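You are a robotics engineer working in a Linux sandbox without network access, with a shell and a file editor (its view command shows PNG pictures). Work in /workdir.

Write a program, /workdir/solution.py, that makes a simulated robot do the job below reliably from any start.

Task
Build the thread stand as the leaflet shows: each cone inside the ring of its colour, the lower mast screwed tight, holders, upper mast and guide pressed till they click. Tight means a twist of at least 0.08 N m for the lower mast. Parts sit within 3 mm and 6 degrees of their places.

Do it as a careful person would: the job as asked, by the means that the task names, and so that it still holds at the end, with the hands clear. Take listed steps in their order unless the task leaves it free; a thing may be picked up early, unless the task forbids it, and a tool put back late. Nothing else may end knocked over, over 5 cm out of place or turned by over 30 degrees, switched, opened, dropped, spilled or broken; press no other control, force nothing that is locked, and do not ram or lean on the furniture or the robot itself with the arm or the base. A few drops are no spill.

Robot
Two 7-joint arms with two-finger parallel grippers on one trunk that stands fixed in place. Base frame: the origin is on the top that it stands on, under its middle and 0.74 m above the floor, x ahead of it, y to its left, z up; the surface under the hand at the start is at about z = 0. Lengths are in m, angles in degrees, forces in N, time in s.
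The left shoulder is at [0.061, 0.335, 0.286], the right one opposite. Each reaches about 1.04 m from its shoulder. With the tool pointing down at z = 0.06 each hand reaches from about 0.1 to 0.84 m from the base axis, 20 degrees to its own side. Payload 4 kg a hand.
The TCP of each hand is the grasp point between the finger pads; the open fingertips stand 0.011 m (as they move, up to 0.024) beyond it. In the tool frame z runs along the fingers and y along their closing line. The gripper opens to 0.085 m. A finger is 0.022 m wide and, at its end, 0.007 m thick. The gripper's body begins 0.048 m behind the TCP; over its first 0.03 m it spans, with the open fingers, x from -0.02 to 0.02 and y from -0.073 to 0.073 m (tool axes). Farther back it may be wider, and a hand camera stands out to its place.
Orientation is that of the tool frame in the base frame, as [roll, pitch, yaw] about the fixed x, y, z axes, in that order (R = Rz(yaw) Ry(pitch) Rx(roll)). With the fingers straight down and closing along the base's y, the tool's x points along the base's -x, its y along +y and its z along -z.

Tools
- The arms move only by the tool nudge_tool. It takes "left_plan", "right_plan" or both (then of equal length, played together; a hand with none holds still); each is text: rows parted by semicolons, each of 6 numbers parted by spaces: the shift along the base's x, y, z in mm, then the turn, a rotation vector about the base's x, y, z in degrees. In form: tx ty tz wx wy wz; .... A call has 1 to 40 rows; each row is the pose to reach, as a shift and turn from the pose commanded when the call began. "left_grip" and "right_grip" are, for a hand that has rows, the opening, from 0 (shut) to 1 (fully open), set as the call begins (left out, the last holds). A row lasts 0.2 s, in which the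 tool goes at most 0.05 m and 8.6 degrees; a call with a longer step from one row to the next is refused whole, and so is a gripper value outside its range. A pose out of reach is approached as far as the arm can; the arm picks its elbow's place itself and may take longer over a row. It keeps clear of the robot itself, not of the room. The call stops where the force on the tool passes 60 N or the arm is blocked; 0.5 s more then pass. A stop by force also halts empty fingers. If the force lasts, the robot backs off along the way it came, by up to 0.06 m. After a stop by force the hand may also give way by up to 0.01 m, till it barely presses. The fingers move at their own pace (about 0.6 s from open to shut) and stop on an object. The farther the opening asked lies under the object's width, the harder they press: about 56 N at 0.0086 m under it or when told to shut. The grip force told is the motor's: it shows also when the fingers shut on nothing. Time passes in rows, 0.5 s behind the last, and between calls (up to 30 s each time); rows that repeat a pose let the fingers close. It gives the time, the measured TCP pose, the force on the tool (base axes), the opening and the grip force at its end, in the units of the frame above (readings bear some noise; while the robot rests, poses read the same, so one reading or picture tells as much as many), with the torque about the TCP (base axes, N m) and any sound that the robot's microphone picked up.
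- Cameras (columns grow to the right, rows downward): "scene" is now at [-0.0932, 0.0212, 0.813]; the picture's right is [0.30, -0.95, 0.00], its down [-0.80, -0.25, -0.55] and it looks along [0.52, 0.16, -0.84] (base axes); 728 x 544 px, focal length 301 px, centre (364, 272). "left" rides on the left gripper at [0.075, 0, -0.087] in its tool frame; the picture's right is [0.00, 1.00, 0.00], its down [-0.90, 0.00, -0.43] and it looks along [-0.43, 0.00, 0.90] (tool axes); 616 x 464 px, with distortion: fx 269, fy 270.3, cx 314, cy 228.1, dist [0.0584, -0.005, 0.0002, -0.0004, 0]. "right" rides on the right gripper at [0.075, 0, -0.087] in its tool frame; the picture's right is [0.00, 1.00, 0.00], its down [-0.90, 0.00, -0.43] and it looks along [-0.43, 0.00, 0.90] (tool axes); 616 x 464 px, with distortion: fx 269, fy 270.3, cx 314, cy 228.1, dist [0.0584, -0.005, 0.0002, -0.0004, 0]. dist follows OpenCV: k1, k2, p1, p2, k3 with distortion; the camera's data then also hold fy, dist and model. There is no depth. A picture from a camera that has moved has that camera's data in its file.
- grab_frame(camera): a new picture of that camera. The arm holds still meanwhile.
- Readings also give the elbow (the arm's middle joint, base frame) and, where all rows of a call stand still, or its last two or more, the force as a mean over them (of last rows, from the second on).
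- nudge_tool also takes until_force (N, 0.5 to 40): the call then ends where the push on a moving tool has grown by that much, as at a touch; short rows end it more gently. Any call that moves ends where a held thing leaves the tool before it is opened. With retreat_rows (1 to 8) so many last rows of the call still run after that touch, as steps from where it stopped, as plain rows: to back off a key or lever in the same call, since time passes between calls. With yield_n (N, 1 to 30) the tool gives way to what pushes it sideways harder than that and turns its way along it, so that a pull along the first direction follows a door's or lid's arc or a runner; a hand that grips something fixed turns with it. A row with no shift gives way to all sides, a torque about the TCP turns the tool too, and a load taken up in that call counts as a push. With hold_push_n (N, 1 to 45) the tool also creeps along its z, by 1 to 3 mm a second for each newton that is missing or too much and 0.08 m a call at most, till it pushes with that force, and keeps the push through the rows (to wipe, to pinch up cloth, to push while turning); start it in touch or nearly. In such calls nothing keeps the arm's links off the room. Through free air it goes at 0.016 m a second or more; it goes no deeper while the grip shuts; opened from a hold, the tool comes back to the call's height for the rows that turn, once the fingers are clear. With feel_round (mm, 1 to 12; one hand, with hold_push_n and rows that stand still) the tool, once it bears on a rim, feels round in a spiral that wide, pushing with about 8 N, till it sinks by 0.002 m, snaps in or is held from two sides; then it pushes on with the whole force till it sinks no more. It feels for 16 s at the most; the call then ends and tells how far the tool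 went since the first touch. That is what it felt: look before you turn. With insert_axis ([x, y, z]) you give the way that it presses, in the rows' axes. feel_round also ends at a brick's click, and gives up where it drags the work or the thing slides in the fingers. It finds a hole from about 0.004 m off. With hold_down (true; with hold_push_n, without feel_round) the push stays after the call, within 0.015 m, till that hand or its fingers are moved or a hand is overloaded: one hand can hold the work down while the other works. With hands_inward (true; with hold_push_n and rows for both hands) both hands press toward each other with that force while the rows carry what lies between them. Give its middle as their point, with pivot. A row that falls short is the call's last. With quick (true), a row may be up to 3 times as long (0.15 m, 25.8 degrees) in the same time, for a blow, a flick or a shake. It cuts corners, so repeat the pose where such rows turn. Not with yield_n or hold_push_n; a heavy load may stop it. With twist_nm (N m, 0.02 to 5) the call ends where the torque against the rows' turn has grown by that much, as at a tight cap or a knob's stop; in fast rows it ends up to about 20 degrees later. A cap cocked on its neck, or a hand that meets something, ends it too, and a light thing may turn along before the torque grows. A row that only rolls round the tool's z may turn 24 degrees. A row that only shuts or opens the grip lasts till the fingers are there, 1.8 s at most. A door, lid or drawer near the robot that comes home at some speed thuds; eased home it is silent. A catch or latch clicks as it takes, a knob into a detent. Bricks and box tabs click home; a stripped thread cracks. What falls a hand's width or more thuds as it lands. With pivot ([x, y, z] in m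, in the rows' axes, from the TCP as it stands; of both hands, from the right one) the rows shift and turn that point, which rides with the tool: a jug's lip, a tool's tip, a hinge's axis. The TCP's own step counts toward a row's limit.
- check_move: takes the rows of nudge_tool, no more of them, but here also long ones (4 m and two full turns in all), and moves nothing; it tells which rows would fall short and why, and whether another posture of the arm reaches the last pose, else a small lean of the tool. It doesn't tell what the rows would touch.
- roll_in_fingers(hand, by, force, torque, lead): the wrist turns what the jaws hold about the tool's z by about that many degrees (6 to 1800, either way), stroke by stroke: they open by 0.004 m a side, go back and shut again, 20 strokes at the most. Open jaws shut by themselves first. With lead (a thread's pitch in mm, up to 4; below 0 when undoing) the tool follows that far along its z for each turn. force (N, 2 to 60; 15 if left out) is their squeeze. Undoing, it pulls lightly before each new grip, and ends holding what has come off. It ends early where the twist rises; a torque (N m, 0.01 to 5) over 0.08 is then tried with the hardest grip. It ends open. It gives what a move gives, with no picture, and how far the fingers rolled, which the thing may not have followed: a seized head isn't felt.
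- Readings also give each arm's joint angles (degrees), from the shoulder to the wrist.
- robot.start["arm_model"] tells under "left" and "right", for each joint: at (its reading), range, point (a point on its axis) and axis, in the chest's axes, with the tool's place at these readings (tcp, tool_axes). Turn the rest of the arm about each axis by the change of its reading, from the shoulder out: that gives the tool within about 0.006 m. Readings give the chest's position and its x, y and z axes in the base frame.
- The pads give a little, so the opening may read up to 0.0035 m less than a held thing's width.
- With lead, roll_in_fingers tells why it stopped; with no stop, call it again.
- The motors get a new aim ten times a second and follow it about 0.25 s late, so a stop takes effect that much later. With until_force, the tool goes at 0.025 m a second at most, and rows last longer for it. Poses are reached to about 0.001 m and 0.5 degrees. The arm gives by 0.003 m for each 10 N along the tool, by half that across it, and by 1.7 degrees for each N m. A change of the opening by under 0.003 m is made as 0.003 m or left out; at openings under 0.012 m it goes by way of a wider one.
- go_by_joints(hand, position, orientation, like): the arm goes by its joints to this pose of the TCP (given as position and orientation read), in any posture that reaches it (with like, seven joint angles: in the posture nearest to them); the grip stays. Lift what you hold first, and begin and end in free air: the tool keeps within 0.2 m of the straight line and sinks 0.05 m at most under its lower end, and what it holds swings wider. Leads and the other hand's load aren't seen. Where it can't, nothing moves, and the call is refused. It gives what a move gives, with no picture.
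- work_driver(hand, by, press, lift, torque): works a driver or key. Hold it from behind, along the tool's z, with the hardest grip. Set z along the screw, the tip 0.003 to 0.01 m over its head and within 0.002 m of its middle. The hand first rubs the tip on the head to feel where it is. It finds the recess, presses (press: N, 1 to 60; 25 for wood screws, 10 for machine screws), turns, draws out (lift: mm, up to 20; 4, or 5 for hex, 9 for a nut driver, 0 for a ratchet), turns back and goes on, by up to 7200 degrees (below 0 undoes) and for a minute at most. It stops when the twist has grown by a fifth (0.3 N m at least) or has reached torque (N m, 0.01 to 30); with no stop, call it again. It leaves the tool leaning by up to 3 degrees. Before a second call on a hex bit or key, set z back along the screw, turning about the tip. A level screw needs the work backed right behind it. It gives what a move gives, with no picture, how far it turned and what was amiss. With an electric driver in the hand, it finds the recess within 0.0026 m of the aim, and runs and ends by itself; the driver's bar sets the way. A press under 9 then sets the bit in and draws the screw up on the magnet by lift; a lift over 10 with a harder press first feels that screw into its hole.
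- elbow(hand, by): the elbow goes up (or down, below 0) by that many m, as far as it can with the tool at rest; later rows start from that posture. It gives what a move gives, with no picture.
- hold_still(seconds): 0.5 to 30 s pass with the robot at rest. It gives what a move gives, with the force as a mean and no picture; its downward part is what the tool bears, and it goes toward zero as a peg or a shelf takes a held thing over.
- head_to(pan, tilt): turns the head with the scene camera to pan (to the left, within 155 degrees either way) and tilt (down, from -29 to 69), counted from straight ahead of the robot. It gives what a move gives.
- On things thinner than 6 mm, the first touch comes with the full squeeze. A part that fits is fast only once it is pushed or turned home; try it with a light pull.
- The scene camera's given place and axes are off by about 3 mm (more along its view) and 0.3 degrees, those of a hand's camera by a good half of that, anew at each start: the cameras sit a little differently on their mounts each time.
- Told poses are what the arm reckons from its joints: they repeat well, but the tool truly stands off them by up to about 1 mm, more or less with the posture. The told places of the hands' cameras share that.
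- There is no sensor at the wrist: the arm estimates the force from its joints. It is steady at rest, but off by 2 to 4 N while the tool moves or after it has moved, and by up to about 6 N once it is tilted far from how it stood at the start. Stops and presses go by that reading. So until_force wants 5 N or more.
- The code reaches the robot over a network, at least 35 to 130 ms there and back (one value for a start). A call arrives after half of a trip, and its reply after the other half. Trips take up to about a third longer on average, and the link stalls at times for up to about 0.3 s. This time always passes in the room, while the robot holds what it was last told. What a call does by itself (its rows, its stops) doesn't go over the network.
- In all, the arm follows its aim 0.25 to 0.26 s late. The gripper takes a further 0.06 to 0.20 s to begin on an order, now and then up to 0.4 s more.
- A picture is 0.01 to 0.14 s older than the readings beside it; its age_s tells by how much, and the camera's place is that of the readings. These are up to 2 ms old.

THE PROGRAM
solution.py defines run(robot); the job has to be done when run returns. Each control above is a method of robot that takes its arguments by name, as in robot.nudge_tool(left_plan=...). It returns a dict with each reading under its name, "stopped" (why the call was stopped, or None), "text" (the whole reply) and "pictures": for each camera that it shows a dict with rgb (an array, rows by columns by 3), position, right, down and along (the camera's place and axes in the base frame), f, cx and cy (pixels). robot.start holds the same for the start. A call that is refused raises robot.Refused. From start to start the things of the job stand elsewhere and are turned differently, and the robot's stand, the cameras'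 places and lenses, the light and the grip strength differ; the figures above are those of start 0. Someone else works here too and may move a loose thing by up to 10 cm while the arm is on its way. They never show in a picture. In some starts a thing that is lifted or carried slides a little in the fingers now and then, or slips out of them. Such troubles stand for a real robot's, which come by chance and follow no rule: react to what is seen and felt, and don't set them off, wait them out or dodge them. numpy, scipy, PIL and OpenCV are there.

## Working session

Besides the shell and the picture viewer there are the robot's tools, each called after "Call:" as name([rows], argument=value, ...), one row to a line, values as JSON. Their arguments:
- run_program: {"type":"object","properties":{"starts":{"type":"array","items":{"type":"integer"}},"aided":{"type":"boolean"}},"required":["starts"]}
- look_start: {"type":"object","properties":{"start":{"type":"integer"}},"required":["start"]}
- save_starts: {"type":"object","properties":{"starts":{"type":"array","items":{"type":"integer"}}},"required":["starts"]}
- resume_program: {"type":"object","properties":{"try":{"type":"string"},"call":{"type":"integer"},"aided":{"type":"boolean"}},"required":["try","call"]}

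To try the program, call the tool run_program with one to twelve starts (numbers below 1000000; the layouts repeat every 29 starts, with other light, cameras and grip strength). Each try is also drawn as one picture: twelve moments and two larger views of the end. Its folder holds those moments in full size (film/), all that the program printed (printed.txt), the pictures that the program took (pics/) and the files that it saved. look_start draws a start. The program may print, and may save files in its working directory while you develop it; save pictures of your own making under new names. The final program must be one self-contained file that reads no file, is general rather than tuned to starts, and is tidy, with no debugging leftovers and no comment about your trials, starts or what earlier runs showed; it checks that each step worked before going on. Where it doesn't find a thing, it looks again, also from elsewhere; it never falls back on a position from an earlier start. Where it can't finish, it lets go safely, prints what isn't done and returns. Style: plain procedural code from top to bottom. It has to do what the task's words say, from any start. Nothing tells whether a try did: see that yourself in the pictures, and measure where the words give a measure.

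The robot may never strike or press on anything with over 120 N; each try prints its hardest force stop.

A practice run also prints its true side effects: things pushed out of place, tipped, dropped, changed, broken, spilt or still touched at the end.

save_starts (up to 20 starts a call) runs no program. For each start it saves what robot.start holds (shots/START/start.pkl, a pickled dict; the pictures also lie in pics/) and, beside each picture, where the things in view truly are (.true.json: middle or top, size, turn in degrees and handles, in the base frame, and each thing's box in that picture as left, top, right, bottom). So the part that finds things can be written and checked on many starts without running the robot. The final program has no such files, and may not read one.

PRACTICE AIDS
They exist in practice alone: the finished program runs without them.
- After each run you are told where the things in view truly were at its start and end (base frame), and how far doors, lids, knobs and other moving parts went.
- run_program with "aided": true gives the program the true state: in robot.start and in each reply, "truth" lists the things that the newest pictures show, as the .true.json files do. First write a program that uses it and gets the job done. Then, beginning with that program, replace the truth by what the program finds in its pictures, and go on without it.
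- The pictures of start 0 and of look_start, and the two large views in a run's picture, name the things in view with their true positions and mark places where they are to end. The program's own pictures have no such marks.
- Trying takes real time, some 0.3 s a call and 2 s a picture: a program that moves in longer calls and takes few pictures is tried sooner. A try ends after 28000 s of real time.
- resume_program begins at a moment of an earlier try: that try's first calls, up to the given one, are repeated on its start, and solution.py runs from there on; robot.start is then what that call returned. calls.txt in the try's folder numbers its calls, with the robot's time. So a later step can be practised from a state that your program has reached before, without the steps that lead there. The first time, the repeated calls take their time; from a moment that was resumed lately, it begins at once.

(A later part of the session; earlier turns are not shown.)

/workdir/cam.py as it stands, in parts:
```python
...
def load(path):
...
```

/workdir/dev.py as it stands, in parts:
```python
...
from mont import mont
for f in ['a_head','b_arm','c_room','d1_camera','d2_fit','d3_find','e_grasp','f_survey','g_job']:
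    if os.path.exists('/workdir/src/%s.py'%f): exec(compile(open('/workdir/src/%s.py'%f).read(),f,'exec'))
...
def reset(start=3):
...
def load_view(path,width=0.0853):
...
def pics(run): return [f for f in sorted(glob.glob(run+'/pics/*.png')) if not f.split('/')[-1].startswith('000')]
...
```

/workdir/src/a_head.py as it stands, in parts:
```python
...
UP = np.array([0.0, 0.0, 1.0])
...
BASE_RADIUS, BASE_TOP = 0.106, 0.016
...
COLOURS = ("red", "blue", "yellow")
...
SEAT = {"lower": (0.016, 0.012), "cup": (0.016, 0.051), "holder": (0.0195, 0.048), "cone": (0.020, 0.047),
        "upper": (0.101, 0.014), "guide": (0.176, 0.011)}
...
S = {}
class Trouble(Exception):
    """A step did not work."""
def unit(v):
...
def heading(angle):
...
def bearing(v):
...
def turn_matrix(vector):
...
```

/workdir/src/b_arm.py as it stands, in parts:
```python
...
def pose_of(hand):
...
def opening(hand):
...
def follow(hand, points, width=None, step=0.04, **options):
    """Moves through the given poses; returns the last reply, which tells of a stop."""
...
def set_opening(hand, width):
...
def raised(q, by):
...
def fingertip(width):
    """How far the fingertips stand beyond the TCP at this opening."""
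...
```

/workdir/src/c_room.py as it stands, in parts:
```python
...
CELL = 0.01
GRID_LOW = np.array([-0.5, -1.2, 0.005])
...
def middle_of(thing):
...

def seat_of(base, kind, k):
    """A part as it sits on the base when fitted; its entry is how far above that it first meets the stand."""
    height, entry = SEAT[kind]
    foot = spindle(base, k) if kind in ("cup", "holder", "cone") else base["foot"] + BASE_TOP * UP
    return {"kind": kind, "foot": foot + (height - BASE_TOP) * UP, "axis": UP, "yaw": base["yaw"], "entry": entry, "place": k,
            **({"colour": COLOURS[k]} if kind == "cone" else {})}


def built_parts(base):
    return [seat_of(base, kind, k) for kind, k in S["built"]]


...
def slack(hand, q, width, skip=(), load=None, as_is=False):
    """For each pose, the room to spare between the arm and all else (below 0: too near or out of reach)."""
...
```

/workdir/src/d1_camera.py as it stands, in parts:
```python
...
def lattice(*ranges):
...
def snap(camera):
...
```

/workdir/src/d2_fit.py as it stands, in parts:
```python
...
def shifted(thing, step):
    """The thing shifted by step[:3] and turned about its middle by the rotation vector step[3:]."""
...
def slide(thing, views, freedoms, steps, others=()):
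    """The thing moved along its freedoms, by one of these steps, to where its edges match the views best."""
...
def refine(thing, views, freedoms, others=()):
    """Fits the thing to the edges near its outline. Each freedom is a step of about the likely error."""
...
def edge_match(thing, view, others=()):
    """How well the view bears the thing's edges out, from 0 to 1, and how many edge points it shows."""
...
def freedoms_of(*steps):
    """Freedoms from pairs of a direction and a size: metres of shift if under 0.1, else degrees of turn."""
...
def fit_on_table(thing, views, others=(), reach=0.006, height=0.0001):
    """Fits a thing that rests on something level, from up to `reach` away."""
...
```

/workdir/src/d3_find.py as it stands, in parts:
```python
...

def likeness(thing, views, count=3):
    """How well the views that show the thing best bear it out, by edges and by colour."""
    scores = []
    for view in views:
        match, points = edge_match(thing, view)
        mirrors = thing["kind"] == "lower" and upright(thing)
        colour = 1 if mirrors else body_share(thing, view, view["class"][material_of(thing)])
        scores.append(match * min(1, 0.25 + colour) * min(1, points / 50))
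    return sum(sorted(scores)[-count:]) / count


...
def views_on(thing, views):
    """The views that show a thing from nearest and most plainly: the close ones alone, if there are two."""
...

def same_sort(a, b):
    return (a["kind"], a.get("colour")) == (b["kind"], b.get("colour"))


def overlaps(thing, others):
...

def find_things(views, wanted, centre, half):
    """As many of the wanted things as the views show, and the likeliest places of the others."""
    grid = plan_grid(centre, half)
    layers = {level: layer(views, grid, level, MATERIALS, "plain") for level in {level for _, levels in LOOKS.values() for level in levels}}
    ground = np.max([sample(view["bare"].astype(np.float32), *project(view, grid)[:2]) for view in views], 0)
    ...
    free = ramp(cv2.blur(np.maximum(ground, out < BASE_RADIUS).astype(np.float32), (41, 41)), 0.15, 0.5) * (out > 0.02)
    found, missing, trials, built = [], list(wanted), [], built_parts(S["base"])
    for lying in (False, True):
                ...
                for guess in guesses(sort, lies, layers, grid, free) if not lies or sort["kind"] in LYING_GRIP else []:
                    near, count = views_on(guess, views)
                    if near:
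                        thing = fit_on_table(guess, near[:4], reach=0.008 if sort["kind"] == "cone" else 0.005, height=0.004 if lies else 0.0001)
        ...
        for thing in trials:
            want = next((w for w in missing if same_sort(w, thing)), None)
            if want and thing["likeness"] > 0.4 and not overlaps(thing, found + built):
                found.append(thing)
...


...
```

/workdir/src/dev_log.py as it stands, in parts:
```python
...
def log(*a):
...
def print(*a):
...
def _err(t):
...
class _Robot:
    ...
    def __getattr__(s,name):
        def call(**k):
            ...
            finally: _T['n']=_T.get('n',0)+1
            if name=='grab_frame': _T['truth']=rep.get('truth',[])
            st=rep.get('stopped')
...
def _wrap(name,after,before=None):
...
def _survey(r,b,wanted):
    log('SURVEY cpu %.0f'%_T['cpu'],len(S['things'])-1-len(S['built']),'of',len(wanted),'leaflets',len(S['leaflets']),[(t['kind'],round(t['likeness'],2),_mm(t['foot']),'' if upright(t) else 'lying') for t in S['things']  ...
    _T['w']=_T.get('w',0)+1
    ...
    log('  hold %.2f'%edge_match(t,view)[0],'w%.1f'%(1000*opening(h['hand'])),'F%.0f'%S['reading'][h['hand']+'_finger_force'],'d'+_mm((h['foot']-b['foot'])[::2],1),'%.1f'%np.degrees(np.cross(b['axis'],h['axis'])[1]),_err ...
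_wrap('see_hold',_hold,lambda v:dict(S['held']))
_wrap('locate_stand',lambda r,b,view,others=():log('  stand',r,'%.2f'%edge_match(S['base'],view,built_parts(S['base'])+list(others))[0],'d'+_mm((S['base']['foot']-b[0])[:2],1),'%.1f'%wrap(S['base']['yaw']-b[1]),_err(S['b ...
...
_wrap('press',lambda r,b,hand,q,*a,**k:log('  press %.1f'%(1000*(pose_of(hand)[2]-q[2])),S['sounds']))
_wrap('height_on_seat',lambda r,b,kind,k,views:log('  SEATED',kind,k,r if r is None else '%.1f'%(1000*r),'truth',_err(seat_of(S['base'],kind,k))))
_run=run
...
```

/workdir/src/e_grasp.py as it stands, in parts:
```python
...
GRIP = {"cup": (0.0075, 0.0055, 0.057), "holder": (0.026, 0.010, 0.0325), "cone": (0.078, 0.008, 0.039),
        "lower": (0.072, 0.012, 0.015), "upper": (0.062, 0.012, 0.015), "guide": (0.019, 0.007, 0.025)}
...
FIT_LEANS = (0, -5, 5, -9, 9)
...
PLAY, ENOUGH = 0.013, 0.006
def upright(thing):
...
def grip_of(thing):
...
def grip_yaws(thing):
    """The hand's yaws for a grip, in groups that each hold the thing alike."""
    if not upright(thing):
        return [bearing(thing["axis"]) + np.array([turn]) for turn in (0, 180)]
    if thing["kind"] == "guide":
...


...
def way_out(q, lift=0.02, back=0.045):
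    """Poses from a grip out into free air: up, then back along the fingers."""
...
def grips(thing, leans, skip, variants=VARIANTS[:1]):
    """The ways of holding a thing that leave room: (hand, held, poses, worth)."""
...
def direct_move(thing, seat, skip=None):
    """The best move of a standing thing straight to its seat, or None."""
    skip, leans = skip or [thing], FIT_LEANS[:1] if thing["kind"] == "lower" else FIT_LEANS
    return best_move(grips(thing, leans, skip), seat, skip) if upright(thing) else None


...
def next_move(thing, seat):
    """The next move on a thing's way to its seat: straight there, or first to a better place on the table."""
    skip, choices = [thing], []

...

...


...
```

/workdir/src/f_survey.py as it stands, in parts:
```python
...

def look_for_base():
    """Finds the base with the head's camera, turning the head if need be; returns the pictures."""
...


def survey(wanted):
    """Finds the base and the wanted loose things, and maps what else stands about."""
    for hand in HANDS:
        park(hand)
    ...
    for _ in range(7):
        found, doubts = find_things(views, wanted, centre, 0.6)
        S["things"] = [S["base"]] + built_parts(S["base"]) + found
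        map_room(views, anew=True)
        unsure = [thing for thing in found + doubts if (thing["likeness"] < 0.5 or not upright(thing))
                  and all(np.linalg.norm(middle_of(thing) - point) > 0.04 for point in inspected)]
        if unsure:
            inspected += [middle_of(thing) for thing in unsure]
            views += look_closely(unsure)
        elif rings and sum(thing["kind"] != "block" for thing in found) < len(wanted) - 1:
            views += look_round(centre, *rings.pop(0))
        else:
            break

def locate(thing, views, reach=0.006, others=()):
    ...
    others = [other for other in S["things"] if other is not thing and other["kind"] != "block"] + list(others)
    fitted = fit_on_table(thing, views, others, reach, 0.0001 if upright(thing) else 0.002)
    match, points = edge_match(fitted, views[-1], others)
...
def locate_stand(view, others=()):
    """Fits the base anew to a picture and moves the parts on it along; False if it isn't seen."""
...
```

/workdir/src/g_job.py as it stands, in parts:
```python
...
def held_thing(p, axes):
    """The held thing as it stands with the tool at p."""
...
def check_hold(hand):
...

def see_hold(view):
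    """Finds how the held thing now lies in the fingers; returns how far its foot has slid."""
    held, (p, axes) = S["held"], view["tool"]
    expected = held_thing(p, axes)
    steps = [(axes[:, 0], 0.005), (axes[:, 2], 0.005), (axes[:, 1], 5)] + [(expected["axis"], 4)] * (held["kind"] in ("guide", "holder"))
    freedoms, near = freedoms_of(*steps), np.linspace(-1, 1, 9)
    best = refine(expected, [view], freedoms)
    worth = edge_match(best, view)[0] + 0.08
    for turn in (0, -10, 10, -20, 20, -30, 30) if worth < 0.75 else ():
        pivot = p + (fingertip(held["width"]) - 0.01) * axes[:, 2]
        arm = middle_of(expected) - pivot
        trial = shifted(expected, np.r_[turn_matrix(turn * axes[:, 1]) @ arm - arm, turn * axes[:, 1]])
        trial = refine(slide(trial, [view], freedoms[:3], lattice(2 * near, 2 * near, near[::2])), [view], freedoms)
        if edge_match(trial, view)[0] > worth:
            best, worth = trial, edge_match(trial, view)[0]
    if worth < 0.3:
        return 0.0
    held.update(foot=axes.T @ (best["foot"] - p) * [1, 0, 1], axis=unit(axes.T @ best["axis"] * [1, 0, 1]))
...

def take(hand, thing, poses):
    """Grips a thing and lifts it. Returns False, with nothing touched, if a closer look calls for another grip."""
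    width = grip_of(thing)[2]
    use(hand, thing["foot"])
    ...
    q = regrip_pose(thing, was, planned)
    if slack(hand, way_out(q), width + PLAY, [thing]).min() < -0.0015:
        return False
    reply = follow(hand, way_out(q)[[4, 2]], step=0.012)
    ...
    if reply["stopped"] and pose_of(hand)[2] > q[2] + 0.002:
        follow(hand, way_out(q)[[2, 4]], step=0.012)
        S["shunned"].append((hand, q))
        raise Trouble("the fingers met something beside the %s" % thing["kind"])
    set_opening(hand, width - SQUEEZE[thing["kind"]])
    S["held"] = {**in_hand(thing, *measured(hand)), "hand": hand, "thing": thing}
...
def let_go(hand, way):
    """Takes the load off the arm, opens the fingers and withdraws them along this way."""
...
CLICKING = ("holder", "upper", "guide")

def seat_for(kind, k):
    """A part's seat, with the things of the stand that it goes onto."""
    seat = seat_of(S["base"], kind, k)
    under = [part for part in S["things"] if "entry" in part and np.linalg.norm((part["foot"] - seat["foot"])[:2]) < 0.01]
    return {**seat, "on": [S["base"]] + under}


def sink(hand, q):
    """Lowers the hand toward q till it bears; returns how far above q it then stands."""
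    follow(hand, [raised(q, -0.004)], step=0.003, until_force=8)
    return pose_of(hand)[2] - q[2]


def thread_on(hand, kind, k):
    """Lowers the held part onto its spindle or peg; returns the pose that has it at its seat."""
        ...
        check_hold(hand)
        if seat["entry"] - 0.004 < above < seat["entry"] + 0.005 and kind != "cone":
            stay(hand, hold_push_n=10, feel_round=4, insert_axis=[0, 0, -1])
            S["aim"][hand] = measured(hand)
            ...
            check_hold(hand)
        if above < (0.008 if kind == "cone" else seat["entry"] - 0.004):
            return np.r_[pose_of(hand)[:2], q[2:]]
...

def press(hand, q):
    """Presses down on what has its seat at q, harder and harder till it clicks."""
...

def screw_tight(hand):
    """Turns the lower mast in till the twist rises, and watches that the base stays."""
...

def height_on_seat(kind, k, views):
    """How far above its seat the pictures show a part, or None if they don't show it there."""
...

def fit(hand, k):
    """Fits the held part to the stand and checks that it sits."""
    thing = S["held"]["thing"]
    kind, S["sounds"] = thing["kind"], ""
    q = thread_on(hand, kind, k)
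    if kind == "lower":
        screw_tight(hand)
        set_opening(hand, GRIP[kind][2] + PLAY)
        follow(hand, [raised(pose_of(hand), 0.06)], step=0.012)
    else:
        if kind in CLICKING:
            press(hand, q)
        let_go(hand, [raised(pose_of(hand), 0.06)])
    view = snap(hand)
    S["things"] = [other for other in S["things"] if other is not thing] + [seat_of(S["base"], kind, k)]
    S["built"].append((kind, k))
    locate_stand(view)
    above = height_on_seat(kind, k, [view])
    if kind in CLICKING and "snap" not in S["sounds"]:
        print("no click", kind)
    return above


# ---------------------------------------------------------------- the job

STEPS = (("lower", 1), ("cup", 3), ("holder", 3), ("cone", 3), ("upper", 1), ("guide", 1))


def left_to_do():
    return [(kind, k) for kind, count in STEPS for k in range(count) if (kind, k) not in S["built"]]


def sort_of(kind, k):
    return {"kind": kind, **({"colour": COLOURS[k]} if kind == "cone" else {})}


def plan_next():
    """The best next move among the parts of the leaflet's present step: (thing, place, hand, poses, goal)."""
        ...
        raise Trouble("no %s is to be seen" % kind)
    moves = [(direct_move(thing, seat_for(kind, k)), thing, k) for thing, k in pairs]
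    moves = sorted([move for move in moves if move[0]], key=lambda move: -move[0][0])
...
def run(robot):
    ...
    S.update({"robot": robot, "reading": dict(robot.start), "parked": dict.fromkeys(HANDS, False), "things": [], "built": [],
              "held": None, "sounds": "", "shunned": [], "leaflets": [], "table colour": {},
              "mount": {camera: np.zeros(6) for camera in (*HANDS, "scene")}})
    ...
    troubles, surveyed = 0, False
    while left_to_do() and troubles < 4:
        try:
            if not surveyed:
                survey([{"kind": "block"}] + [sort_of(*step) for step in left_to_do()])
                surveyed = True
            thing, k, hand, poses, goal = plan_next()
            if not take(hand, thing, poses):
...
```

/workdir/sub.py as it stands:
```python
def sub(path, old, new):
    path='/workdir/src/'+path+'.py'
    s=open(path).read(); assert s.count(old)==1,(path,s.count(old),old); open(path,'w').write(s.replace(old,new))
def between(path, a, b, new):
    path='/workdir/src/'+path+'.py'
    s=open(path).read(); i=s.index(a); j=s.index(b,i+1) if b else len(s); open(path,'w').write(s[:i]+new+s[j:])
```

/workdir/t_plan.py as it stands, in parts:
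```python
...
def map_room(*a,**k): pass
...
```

View /workdir/tmp/m.png

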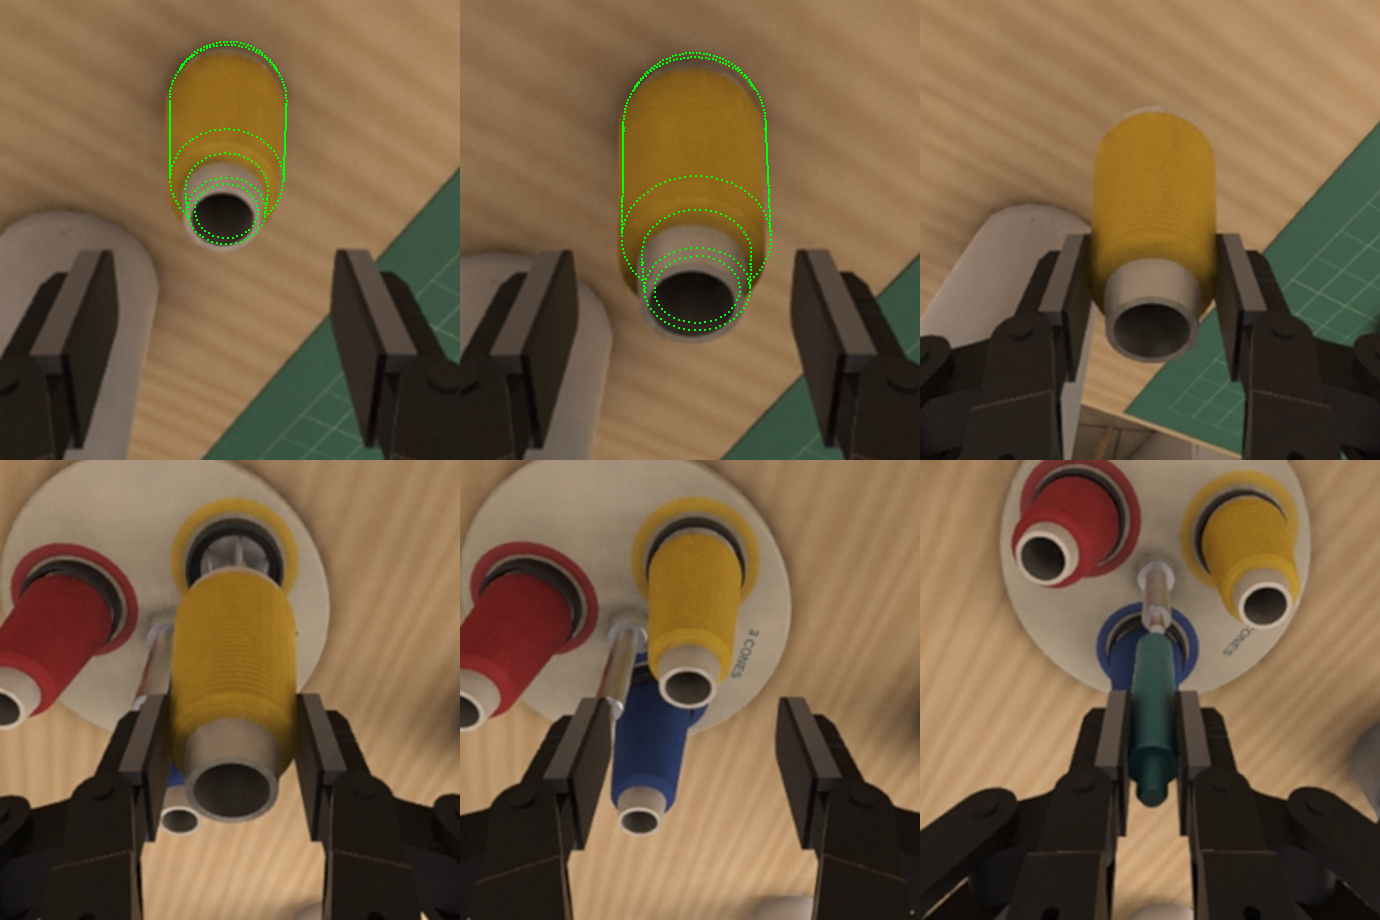

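```bash
cd /workdir && python3 - <<'EOF'
from sub import *
between('g_job','def see_hold','def take(','''def see_hold(view):
    """Finds whether the held thing has slid down in the fingers or swung about the pads."""
    held, (p, axes) = S["held"], view["tool"]
    expected = held_thing(p, axes)
    arm = middle_of(expected) - p - (fingertip(held["width"]) - 0.01) * axes[:, 2]
    freedoms = np.array([np.r_[-0.001 * UP, 0, 0, 0], np.r_[np.cross(np.radians(axes[:, 1]), arm), axes[:, 1]]])
    best, worth = expected, max(edge_match(refine(expected, [view], freedoms[:1] / 100), view)[0] + 0.04, 0.3)
    for turn in (0, *range(-30, 31, 6)):
        trial = shifted(expected, np.r_[turn_matrix(turn * axes[:, 1]) @ arm - arm, turn * axes[:, 1]])
        trial = refine(slide(trial, [view], freedoms[:1], np.arange(-2.0, 16)[:, None]), [view], freedoms[:1 + bool(turn)])
        match = edge_match(trial, view)[0] - 0.1 * bool(turn)
        if match > worth and np.linalg.norm(trial["foot"] - expected["foot"]) > 0.002:
            best, worth = trial, match
    held.update(foot=axes.T @ (best["foot"] - p) * [1, 0, 1], axis=unit(axes.T @ best["axis"] * [1, 0, 1]))


''')
sub('g_job','''    """Grips a thing and lifts it. Returns False, with nothing touched, if a closer look calls for another grip."""
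    width = grip_of(thing)[2]''','''    """Grips a thing, and lifts it unless it is threaded on its seat. False if a closer look calls for another grip."""
    width = grip_of(thing)[2]''')
sub('g_job','''    if slack(hand, way_out(q), width + PLAY, [thing]).min() < -0.0015:
        return False''','''    if slack(hand, way_out(q), width + PLAY, itself(thing)).min() < -0.0015:
        S["shunned"].append((hand, planned))
        return False''')
sub('g_job','''    follow(hand, way_out(q)[[2, 4]], step=0.012)
    check_hold(hand)
    see_hold(snap(hand))
    return True''','''    if not thing.get("threaded"):
        follow(hand, way_out(q, 0.07 if thing.pop("on", None) else 0.02)[[2, 4]], step=0.012)
        check_hold(hand)
        see_hold(snap(hand))
    return True''')
between('g_job','def seat_for','def sink','')
sub('c_room','''def built_parts(base):''','''def seat_for(kind, k):
    """A part's seat, with the things of the stand that it goes onto."""
    seat = seat_of(S["base"], kind, k)
    under = [part for part in S["things"] if "entry" in part and np.linalg.norm((part["foot"] - seat["foot"])[:2]) < 0.01]
    return {**seat, "on": [S["base"]] + under}


def itself(thing):
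    """A thing and what it is threaded on: what a hand that takes it need not keep clear of."""
    return [thing, *thing.get("on", [])]


def built_parts(base):''')
sub('g_job','''        if seat["entry"] - 0.004 < above < seat["entry"] + 0.005 and kind != "cone":
''','''        if seat["entry"] - 0.004 < above < seat["entry"] + 0.005 or kind == "cone" and above > 0.004:
''')
sub('g_job','''(0.008 if kind == "cone" else seat["entry"] - 0.004)''','''(0.01 if kind == "cone" else seat["entry"] - 0.004)''')
between('g_job','def press(','def screw_tight','''def press(hand, q, clicks):
    """Presses down on the part that has its seat at q, harder and harder till it clicks."""
    for depth in (0.008, 0.013, 0.017, 0.018):
        if S["sounds"].count("snap") < clicks:
            follow(hand, [raised(q, max(min(pose_of(hand)[2] - q[2], 0.002) - depth, -0.025))], step=0.002)
    return S["sounds"].count("snap") >= clicks


''')
between('g_job','def height_on_seat','# ---------------------------------------------------------------- the job','''def fit(hand, k):
    """Fits the held part to the stand and checks that it sits; if it does not, it counts as loose again."""
    thing = S["held"]["thing"]
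    kind, S["sounds"], fast = thing["kind"], "", True
    if thing.get("threaded"):
        q = raised(pose_of(hand), SEAT[kind][0] - thing["foot"][2])
    else:
        q = thread_on(hand, kind, k)
    if kind == "lower":
        screw_tight(hand)
        set_opening(hand, GRIP[kind][2] + PLAY)
        follow(hand, [raised(pose_of(hand), 0.06)], step=0.012)
    else:
        if kind in CLICKING:
            fast = press(hand, q, 1 + (kind == "guide" and ("upper", 0) in S["unclicked"]))
        let_go(hand, [raised(pose_of(hand), 0.06)])
    S["things"] = [other for other in S["things"] if other is not thing]
    view = snap(hand)
    locate_stand(view, [seat_of(S["base"], kind, k)])
    part = part_on_seat(sort_of(kind, k), k, [view])
    if part["likeness"] < 0.2:
        raise Trouble("the %s is not to be seen on its seat" % kind)
    if is_home(part) and (fast or thing.get("threaded")):
        S["unclicked"] = [] if fast and kind == "guide" else S["unclicked"] + [(kind, k)] * (not fast)
        count_built(kind, k)
    else:
        S["things"].append(part)


def count_built(kind, k):
    S["built"].append((kind, k))
    S["things"].append(seat_of(S["base"], kind, k))


''')
sub('d3_find','''def same_sort(''','''def part_on_seat(sort, k, views):
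    """The likeliest place of a part that is on this seat, home or not."""
    seat = seat_for(sort["kind"], k)
    kind, others = seat["kind"], [part for part in built_parts(S["base"]) if (part["kind"], part["place"]) != (seat["kind"], k)]
    part = {**sort, "foot": seat["foot"], "axis": UP, "yaw": seat["yaw"]}
    trials = []
    for turn in {"holder": range(0, 60, 6), "guide": range(-60, 60, 6)}.get(kind, [0]):
        for height in np.arange(0, seat["entry"] - 0.004, 0.008):
            trials.append(slide(shifted(part, np.r_[height * UP, turn * UP]), views, freedoms_of((UP, 0.001)), lattice(np.arange(-3, 5)), others))
    for way, tilt in itertools.product(range(0, 360, 45), (5, 9)) if kind == "cone" else ():
        axis = turn_matrix(tilt * heading(way)) @ UP
        trials.append({**part, "foot": seat["foot"] + 0.004 * UP - 0.015 * axis * [1, 1, 0], "axis": axis})
    trials.sort(key=lambda trial: -sum(edge_match(trial, view, others)[0] for view in views))
    plain = freedoms_of((UP, 0.002), (UP, 3), ((1, 0, 0), 0.0003), ((0, 1, 0), 0.0003))
    tilted = np.vstack([plain, freedoms_of(((1, 0, 0), 2), ((0, 1, 0), 2))])
    trials = [refine(trial, views, plain if trial["axis"][2] > 0.9999 else tilted, others) for trial in trials[:3]]
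    part = max(trials, key=lambda trial: sum(edge_match(trial, view, others)[0] for view in views))
    return {**part, "place": k, "on": seat["on"], "threaded": kind not in ("cup", "cone"),
            "likeness": likeness(part, views, min(len(views), 2), others)}


def is_home(part):
    """Whether a part found on a seat is down on it, upright, and of the seat's colour."""
    seat = seat_of(S["base"], part["kind"], part["place"])
    return same_sort(part, seat) and part["foot"][2] - seat["foot"][2] < 0.0038 and part["axis"][2] > np.cos(np.radians(4.5))


def same_sort(''')
sub('d3_find','def likeness(thing, views, count=3):','def likeness(thing, views, count, others=()):')
sub('d3_find','match, points = edge_match(thing, view)\n        mirrors','match, points = edge_match(thing, view, others)\n        mirrors')
sub('d3_find','def find_things(views, wanted, centre, half):','def find_things(views, wanted, centre, half, seated=()):')
sub('d3_find','found, missing, trials, built = [], list(wanted), [], built_parts','found, missing, trials, built = [], list(wanted), list(seated), built_parts')
sub('d3_find','''            if want and thing["likeness"] > 0.4 and not overlaps(thing, found + built):''','''            if want and thing["likeness"] > 0.4 and not overlaps(thing, found + built * ("place" not in thing)):''')
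sub('d3_find','''                    near, count = views_on(guess, views)
''','''                    guess["foot"] = guess["foot"] + BASE_TOP * UP * (np.linalg.norm((middle_of(guess) - S["base"]["foot"])[:2]) < BASE_RADIUS)
                    near, count = views_on(guess, views)
''')
sub('f_survey','''def survey(wanted):
    """Finds the base and the wanted loose things, and maps what else stands about."""
''','''def survey(steps):
    """Finds the base and the loose parts for these steps, and maps what else stands about."""
    wanted = [{"kind": "block"}] + [sort_of(*step) for step in steps]
    places = [k for kind, k in steps if kind == steps[0][0]]
''')
sub('f_survey','''        found, doubts = find_things(views, wanted, centre, 0.6)
        S["things"] = [S["base"]] + built_parts(S["base"]) + found
        map_room(views, anew=True)
        unsure = [thing for thing in found + doubts if (thing["likeness"] < 0.5 or not upright(thing))
                  and all(np.linalg.norm(middle_of(thing) - point) > 0.04 for point in inspected)]
''','''        S["things"] = [S["base"]] + built_parts(S["base"])
        seated = [part_on_seat(sort_of(steps[0][0], j), k, views_on(seat_for(steps[0][0], k), views)[0][:3] or views[:1])
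                  for k in places for j in (places if steps[0][0] == "cone" else [k])]
        found, doubts = find_things(views, wanted, centre, 0.6, seated)
        S["things"] += found
        map_room(views, anew=True)
        lacking = sum(thing["kind"] != "block" for thing in found) < len(steps)
        unsure = [thing for thing in found + doubts if thing["likeness"] < 0.5 or not upright(thing) or "place" in thing]
        unsure = [thing for thing in unsure + (strange_spots(centre) if lacking else [])
                  if all(np.linalg.norm(middle_of(thing) - point) > 0.04 for point in inspected)]
''')
sub('f_survey','''        elif rings and sum(thing["kind"] != "block" for thing in found) < len(wanted) - 1:''','''        elif rings and lacking:''')
sub('f_survey','''def look_for_base():''','''def strange_spots(centre):
    """The nearest small patches of table that are neither bare nor known things."""
    labels, count = ndimage.label(S["ground"] < 0)
    patches = [np.argwhere(labels == k + 1) for k in range(count)]
    feet = [(GRID_LOW + CELL * np.r_[patch.mean(0), 0]) * [1, 1, 0] for patch in patches if 4 <= len(patch) <= 70]
    feet = sorted([foot for foot in feet if np.linalg.norm(foot - centre) < 0.55], key=lambda foot: np.linalg.norm(foot - centre))
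    return [{"kind": "patch", "foot": foot, "axis": UP} for foot in feet[:2]]


def look_for_base():''')
sub('f_survey','''    fitted = fit_on_table(thing, views, others, reach, 0.0001 if upright(thing) else 0.002)''','''    fitted = fit_on_table(thing, views, others, reach, 0.0001 if upright(thing) and "on" not in thing else 0.002)''')
between('g_job','def sort_of','def plan_next','')
sub('c_room','''def seat_of(''','''def sort_of(kind, k):
    return {"kind": kind, **({"colour": COLOURS[k]} if kind == "cone" else {})}


def seat_of(''')
sub('c_room','''    return {"kind": kind, "foot": foot + (height - BASE_TOP) * UP, "axis": UP, "yaw": base["yaw"], "entry": entry, "place": k,
            **({"colour": COLOURS[k]} if kind == "cone" else {})}''','''    return {**sort_of(kind, k), "foot": foot + (height - BASE_TOP) * UP, "axis": UP, "yaw": base["yaw"], "entry": entry, "place": k}''')
sub('e_grasp','''    if not upright(thing):
        return [bearing(thing["axis"])''','''    if thing["axis"][2] < np.cos(np.radians(4)):
        return [bearing(thing["axis"])''')
sub('e_grasp','skip, leans = skip or [thing], FIT','skip, leans = skip or itself(thing), FIT')
sub('e_grasp','skip, choices = [thing], []','skip, choices = itself(thing), []')
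sub('g_job','''    moves = [(direct_move(''','''    for thing, k in pairs:
        for hand, _, poses, _ in grips(thing, FIT_LEANS[:1], itself(thing))[:1] if thing.get("threaded") else ():
            return thing, thing["place"], hand, poses, seat_for(kind, thing["place"])
    moves = [(direct_move(''')
sub('g_job','''                survey([{"kind": "block"}] + [sort_of(*step) for step in left_to_do()])
                surveyed = True
''','''                survey(left_to_do())
                surveyed = True
                for part in [thing for thing in S["things"] if "on" in thing and not thing["threaded"] and is_home(thing)]:
                    S["things"] = [other for other in S["things"] if other is not part]
                    count_built(part["kind"], part["place"])
''')
sub('g_job','"leaflets": [],','"leaflets": [], "unclicked": [],')
sub('g_job','troubles < 4:','troubles < 6:')
sub('dev_log',"_wrap('height_on_seat',lambda r,b,kind,k,views:log('  SEATED',kind,k,r if r is None else '%.1f'%(1000*r),'truth',_err(seat_of(S['base'],kind,k))))",
"_wrap('part_on_seat',lambda r,b,sort,k,views:(len(views)==1 or r['likeness']>0.3) and log('  SEATED',r['kind'],k,'%.2f h%.1f t%.0f'%(r['likeness'],1000*(r['foot'][2]-SEAT[r['kind']][0]),np.degrees(np.arccos(min(1,r['axis'][2])))),is_home(r),'truth',_err(seat_of(S['base'],r['kind'],k))))")
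sub('dev_log',"len(S['things'])-1-len(S['built']),'of',len(wanted)","len(S['things'])-1-len(S['built']),'of',len(wanted)+1")
sub('dev_log',"""_wrap('see_hold',_hold,lambda v:dict(S['held']))""","""def _prehold(v):
    _T.setdefault('holds',[]).append({'pic':_T['pics'],'held':{k:(dict(x) if k=='thing' else x) for k,x in S['held'].items()},'tool':v['tool'],'width':opening(v['camera']),'mount':dict(S['mount']),'truth':_err(held_thing(*v['tool']))})
    _T['holds'][-1]['held']['thing'].pop('on',0)
    pickle.dump(_T['holds'],open('holds.pkl','wb'));return dict(S['held'])
_wrap('see_hold',_hold,_prehold)""")
sub('dev_log',"_T['truth']=rep.get('truth',[])","_T['truth']=rep.get('truth',[]);_T['pics']=_T.get('pics',-1)+1")
EOF
grep -n 'is_home\|"on"' src/*.py | cut -c1-140 | head -20
cat > tmp/t.py <<'EOF'
exec(open('dev.py').read())
reset(7);S.update(pickle.load(open('runs/013_start7/world3.pkl','rb')));S['base']=S['things'][0]
P=pics('runs/013_start7');n={int(p.split('/')[-1][:3]):p for p in P}
S['built']=[('lower',0)]+[(k,i) for k in('cup','holder') for i in range(3)]
S['things']=[S['base']]+built_parts(S['base'])
for pic,kind,k,w in ((382,'cone',0,.052),(400,'cone',1,.052),(418,'cone',2,.052),(444,'upper',0,.028),(465,'guide',0,.038)):
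    v=load_view(n[pic],w);locate_stand(v,[seat_of(S['base'],kind,k)]);t0=time.time();r=part_on_seat(sort_of(kind,k),k,[v])
    print(kind,k,round(r['likeness'],2),r['foot']-seat_of(S['base'],kind,k)['foot'],r['axis'],round(r['yaw']-S['base']['yaw']),is_home(r),round(time.time()-t0,1));count_built(kind,k)
EOF
python3 tmp/t.py
```

```text
src/c_room.py:43:    return {**seat, "on": [S["base"]] + under}
src/c_room.py:48:    return [thing, *thing.get("on", [])]
src/d3_find.py:189:    return {**part, "place": k, "on": seat["on"], "threaded": kind not in ("cup", "cone"),
src/d3_find.py:193:def is_home(part):
src/dev_log.py:62:_wrap('part_on_seat',lambda r,b,sort,k,views:(len(views)==1 or r['likeness']>0.3) and log('  SEATED',r['kind'],k,'%.2f h%.
src/e_grasp.py:157:    return rated(hand, way_off(q, goal), held["width"], [*skip, *goal.get("on", [])], load_balls(held))
src/f_survey.py:120:    fitted = fit_on_table(thing, views, others, reach, 0.0001 if upright(thing) and "on" not in thing else 0.002)
src/g_job.py:95:        follow(hand, way_out(q, 0.07 if thing.pop("on", None) else 0.02)[[2, 4]], step=0.012)
src/g_job.py:191:        room = slack(hand, way_off(q, seat), S["held"]["width"], [S["held"]["thing"], *seat["on"]]).min()
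src/g_job.py:253:    if is_home(part) and (fast or thing.get("threaded")):
src/g_job.py:334:                for part in [thing for thing in S["things"] if "on" in thing and not thing["threaded"] and is_home(thing)]:
cone 0 0.79 [-0.      0.0002  0.0014] [0. 0. 1.] 0 True 0.2
cone 1 0.74 [0.0004 0.0006 0.0013] [0. 0. 1.] 0 True 0.4
cone 2 0.8 [-0.0001 -0.0012  0.0052] [0.0092 0.1361 0.9907] 0 False 0.2
upper 0 0.61 [-0.0001 -0.0001  0.0016] [0. 0. 1.] 0 True 0.1
guide 0 0.56 [-0.0002 -0.0002 -0.0006] [0. 0. 1.] 0 True 0.2
```

```bash
cd /workdir && ls && wc -l src/*.py && cat build.sh && cat src/a_head.py src/b_arm.py
```

```text
__pycache__
build.sh
cam.py
dev.py
lib0.py
main0.py
meas.py
meas2.py
mont.py
pics
runs
shots
solution.py
src
start0
sub.py
survey.py
t_diag.py
t_find.py
t_plan.py
t_plot.py
tmp
    71 src/a_head.py
   174 src/b_arm.py
   292 src/c_room.py
   137 src/d1_camera.py
   207 src/d2_fit.py
   286 src/d3_find.py
    67 src/dev_log.py
    98 src/dev_mech.py
    15 src/dev_survey.py
    22 src/dev_truth.py
   267 src/e_grasp.py
   149 src/f_survey.py
   350 src/g_job.py
  2135 total
#!/bin/bash
cd /workdir/src && cat a_head.py b_arm.py c_room.py d1_camera.py d2_fit.py d3_find.py e_grasp.py f_survey.py g_job.py > ../solution.py
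for f in "$@"; do cat $f.py >> ../solution.py; done
cd .. && python3 -m py_compile solution.py && wc -l solution.py
"""Builds the three-cone thread stand: lower mast, cups, holders, cones, upper mast, guide."""
import itertools

import cv2
import numpy as np
from scipy import ndimage
from scipy.optimize import least_squares
from scipy.spatial.transform import Rotation

HANDS = ("left", "right")
UP = np.array([0.0, 0.0, 1.0])
FULL_OPENING = 0.085

# The kit, in metres. A profile lists (radius, height) along a part's axis from its foot.
BASE_RADIUS, BASE_TOP = 0.106, 0.016
RING_CIRCLE, RING_OUTER, RING_INNER = 0.060, 0.0388, 0.0314
SPINDLE_TOP, STUD_TOP = 0.068, 0.028
ARM_HEIGHT = 0.005
COLOURS = ("red", "blue", "yellow")
PROFILE = {
    "cup": [(0.0287, 0.0), (0.0287, 0.012)],
    "holder": [(0.0205, 0.0), (0.0195, 0.003), (0.0157, 0.0345), (0.0115, 0.040)],
    "cone": [(0.0249, 0.0), (0.0259, 0.009), (0.0186, 0.0808), (0.0132, 0.0868), (0.0116, 0.0994)],
    "lower": [(0.012, 0.0), (0.012, 0.0156), (0.0075, 0.0156), (0.0075, 0.0845), (0.004, 0.0845), (0.004, 0.0972), (0.0025, 0.0987)],
    "upper": [(0.0074, 0.0), (0.0074, 0.0742), (0.004, 0.0742), (0.004, 0.0842), (0.0027, 0.0858)],
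    "guide": [(0.0125, 0.0), (0.0125, 0.0224)],
}
BORE = {"cup": [(0.0264, 0.012), (0.0264, 0.0034), (0.0033, 0.0034), (0.0033, 0.0)],
        "holder": [(0.0032, 0.040), (0.0032, 0.0)], "cone": [(0.0094, 0.0994), (0.0215, 0.0)]}
BLOCK_SIZE = np.array([0.100, 0.040, 0.012])
# A leaflet on its easel as prisms (half length, corners across and up): plate, board, the part with the struts.
EASEL = ((0.21, ((-0.0965, -0.01), (0.0965, -0.01), (0.0965, 0.003), (-0.0965, 0.003))),
         (0.21, ((-0.0965, 0.0), (-0.090, 0.0), (0.058, 0.262), (0.053, 0.265))),
         (0.135, ((-0.090, 0.0), (0.092, 0.0), (0.025, 0.21))))
# The height of a fitted part's foot, and how far above that the part first meets what it goes onto.
SEAT = {"lower": (0.016, 0.012), "cup": (0.016, 0.051), "holder": (0.0195, 0.048), "cone": (0.020, 0.047),
        "upper": (0.101, 0.014), "guide": (0.176, 0.011)}

# What the program knows while it runs: readings, aims, things seen, the map of the room.
S = {}


class Trouble(Exception):
    """A step did not work."""


def unit(v):
    v = np.asarray(v, float)
    return v / (np.linalg.norm(v, axis=-1, keepdims=True) + 1e-12)


def wrap(angle, period=360.0):
    return (angle + period / 2) % period - period / 2


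def heading(angle):
    a = np.radians(angle)
    return np.stack([np.cos(a), np.sin(a), 0 * a], -1)


def bearing(v):
    return np.degrees(np.arctan2(v[..., 1], v[..., 0]))


def turn_matrix(vector):
    return Rotation.from_rotvec(vector, degrees=True).as_matrix()


def turn_vector(matrix):
    return Rotation.from_matrix(matrix).as_rotvec(degrees=True)


# ---------------------------------------------------------------- the arms
# A pose is (x, y, z, yaw, lean, tilt): the TCP, the bearing of the camera's side of the hand, the lean
# about the closing line (positive: the wrist goes to the camera's side) and the closing line's own tilt.

def frame(q):
    angles = np.radians(np.asarray(q, float)[..., 3:])
    (cy, cl, ct), (sy, sl, st) = np.moveaxis(np.cos(angles), -1, 0), np.moveaxis(np.sin(angles), -1, 0)
    ahead, up = np.stack([cy, sy, 0 * cy], -1), np.stack([sy * st, -cy * st, ct], -1)
    cl, sl = cl[..., None], sl[..., None]
    return np.stack([cl * ahead - sl * up, np.stack([sy * ct, -cy * ct, -st], -1), -sl * ahead - cl * up], -1)


def measured(hand):
    reading = S["reading"]
    axes = Rotation.from_euler("xyz", reading[hand + "_orientation"], degrees=True).as_matrix()
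    return np.array(reading[hand + "_position"], float), axes


def pose_of(hand):
    p, axes = measured(hand)
    return np.array([*p, bearing(axes[:, 1]) + 90, *np.degrees([np.arctan2(-axes[2, 0], -axes[2, 2]), -np.arcsin(axes[2, 1])])])


def opening(hand):
    return float(S["reading"][hand + "_gripper_width"])


def command(control, hand=None, **arguments):
    """Calls a control of the robot and keeps its readings; the hand's aim starts anew from them."""
    reply = getattr(S["robot"], control)(**arguments, **({"hand": hand} if hand else {}))
    S["reading"] = {**S["reading"], **reply}
    S["sounds"] += str(reply.get("heard") or "")
    if hand:
        S["aim"][hand] = measured(hand)
    return reply


def rows_to(hand, path):
    """The poses of a path as rows of shift and turn from the hand's aim."""
    p, axes = S["aim"][hand]
    turns = turn_vector(frame(path) @ axes.T)
    for k in range(1, len(turns)):
        other = turns[k] - 360 * unit(turns[k])
        if np.linalg.norm(other - turns[k - 1]) < np.linalg.norm(turns[k] - turns[k - 1]):
            turns[k] = other
    return ";".join(" ".join("%.2f" % v for v in row) for row in np.hstack([1000 * (path[:, :3] - p), turns]))


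def subdivide(points, step, turn):
    out = [np.asarray(points[0], float)[None]]
    for a, b in zip(points[:-1], points[1:]):
        d = np.asarray(b, float) - a
        n = int(max(1, np.ceil(np.linalg.norm(d[:3]) / step), np.ceil(np.linalg.norm(d[3:]) / turn)))
        out.append(a + np.linspace(0, 1, n + 1)[1:, None] * d)
    return np.vstack(out)


def nudge(hand, path, width=None, **options):
    """One call of nudge_tool along these poses."""
    arguments = {hand + "_plan": rows_to(hand, np.asarray(path, float))}
    if width is not None:
        arguments[hand + "_grip"] = float(np.clip(width / FULL_OPENING, 0, 1))
    reply = command("nudge_tool", **arguments, **options)
    p, axes = measured(hand)
    want_p, want_axes = np.asarray(path[-1][:3], float), frame(path[-1])
    off = turn_vector(axes @ want_axes.T)
    if reply["stopped"] or "hold_push_n" in options:
        S["aim"][hand] = p, axes
    elif abs(S["reading"][hand + "_force"][2]) > 6:
        S["aim"][hand] = want_p, want_axes
    elif np.linalg.norm(p - want_p) > 0.003 or np.linalg.norm(off) > 2:
        S["aim"][hand] = p, axes
    else:
        S["aim"][hand] = want_p + 0.35 * (p - want_p), turn_matrix(0.35 * off) @ want_axes
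    return reply


def follow(hand, points, width=None, step=0.04, **options):
    """Moves through the given poses; returns the last reply, which tells of a stop."""
    here = pose_of(hand)
    here[3] = points[0][3] + wrap(here[3] - points[0][3])
    path = subdivide([here] + list(points), step, 7.4)[1:]
    for piece in np.array_split(path, int(np.ceil(len(path) / 38))):
        reply = nudge(hand, piece, width, **options)
        if reply["stopped"]:
            break
    return reply


def stay(hand, **options):
    """A call of nudge_tool whose rows stand still."""
    return command("nudge_tool", **{hand + "_plan": ";".join(["0 0 0 0 0 0"] * 4)}, **options)


def set_opening(hand, width):
    stay(hand, **{hand + "_grip": float(np.clip(width / FULL_OPENING, 0, 1))})


def raised(q, by):
    return np.asarray(q, float) + [0, 0, by, 0, 0, 0]


def in_reach(hand, points):
    """Asks the robot whether it can go through these poses from where it is."""
    here = pose_of(hand)
    here[3] = points[0][3] + wrap(here[3] - points[0][3])
    path = subdivide([here] + list(points), 0.25, 30)[1:]
    try:
        return "short" not in S["robot"].check_move(**{hand + "_plan": rows_to(hand, path[:40])})["text"]
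    except S["robot"].Refused:
        return False


def read_arm_model(start):
    S["arm"] = {}
    chest, axes = np.array(start["chest position"]), np.array(start["chest axes"]).T
    for hand in HANDS:
        model = start["arm_model"][hand]
        points = np.array(model["point"]) @ axes.T + chest
        tcp = axes @ model["tcp"] + chest
        S["arm"][hand] = {"shoulder": np.array([points[0, 0], points[0, 1], points[1, 2]]),
                          "swing sign": np.sign(model["axis"][0][2]),
                          "roll sign": -np.sign(np.dot(model["axis"][6], model["tool_axes"][2])),
                          "links": [np.linalg.norm(a - b) for a, b in
                                    ((points[3], points[1]), (points[5], points[3]), (tcp, points[5]))]}


def posture(hand, q):
    """Elbow, wrist, roll angle and the least angle left to a joint's end, with the elbow at its highest."""
    arm, axes = S["arm"][hand], frame(q)
    upper, fore, tool = arm["links"]
    wrist = q[..., :3] - tool * axes[..., 2]
    span = wrist - arm["shoulder"]
    length = np.linalg.norm(span, axis=-1)
    fold = (length ** 2 - upper ** 2 - fore ** 2) / (2 * upper * fore)
    bend = np.degrees(np.arccos(np.clip(fold, -1, 1))) - 200 * np.maximum(fold - 1, 0)
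    rise = np.arccos(np.clip((upper ** 2 + length ** 2 - fore ** 2) / (2 * upper * length), -1, 1))[..., None]
    across = unit(np.cross(UP, span))
    elbow = arm["shoulder"] + upper * (np.cos(rise) * unit(span) + np.sin(rise) * np.cross(unit(span), across))
    forearm = unit(wrist - elbow)
    hinge = unit(np.cross(forearm, axes[..., 2]))
    pitch = np.degrees(np.arccos(np.clip((forearm * axes[..., 2]).sum(-1), -1, 1)))
    twist = np.degrees(np.arccos(np.clip((hinge * across).sum(-1), -1, 1)))
    roll = np.degrees(np.arctan2((hinge * axes[..., 0]).sum(-1), -(hinge * axes[..., 1]).sum(-1)))
    spare = np.minimum.reduce([4 * (143.5 - bend), bend - 14, 114 - pitch, 2 * (pitch - 9), 125 - twist,
                               165 - abs(bearing(span)), 200 * (np.hypot(span[..., 0], span[..., 1]) - 0.14)])
    return elbow, wrist, roll, spare


def fingertip(width):
    """How far the fingertips stand beyond the TCP at this opening."""
    return 0.024 - 0.051 * (1 - np.sqrt(1 - ((width / 2 - 0.0045) / 0.057) ** 2))


def hand_balls(width):
    """The hand as balls (x, y, z, radius, wanted gap) in the tool frame; the first 16 are the pads."""
    tip, half = fingertip(width), width / 2
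    balls = [(x, side * (half + 0.005 + 0.0007 * k), tip - 0.0055 - 0.010 * k, 0.0057, 0.001)
             for side in (-1, 1) for x in (-0.0055, 0.0055) for k in range(4)]
    knee = np.array([0.052 + 0.14 * width, -0.062 - 0.22 * width])
    for side in (-1, 1):
        for x in (-0.007, 0.007):
            balls.append((x, side * (half + 0.009), tip - 0.048, 0.012, 0.004))
            for t in (0.0, 0.5, 1.0):
                y, z = (1 - t) * np.array([half + 0.019, tip - 0.051]) + t * knee
                balls.append((x, side * y, z, 0.013, 0.004))
        balls += [(0, side * 0.02, -0.068, 0.022, 0.004), (0, side * 0.028, -0.09, 0.024, 0.006),
                  (0.052, side * 0.028, -0.155, 0.027, 0.008)]
    balls += [(0, 0, -0.068, 0.022, 0.004), (0, 0, -0.125, 0.044, 0.006), (-0.044, 0, -0.096, 0.019, 0.005),
              (-0.044, 0, -0.110, 0.019, 0.005), (0.081, 0, -0.097, 0.021, 0.005), (0.052, 0, -0.113, 0.012, 0.005)]
    balls += [(0, 0, -h, 0.04, 0.008) for h in (0.165, 0.2, 0.235)] + [(0, 0, -h, 0.05, 0.01) for h in (0.27, 0.31)]
    return np.array(balls)
```

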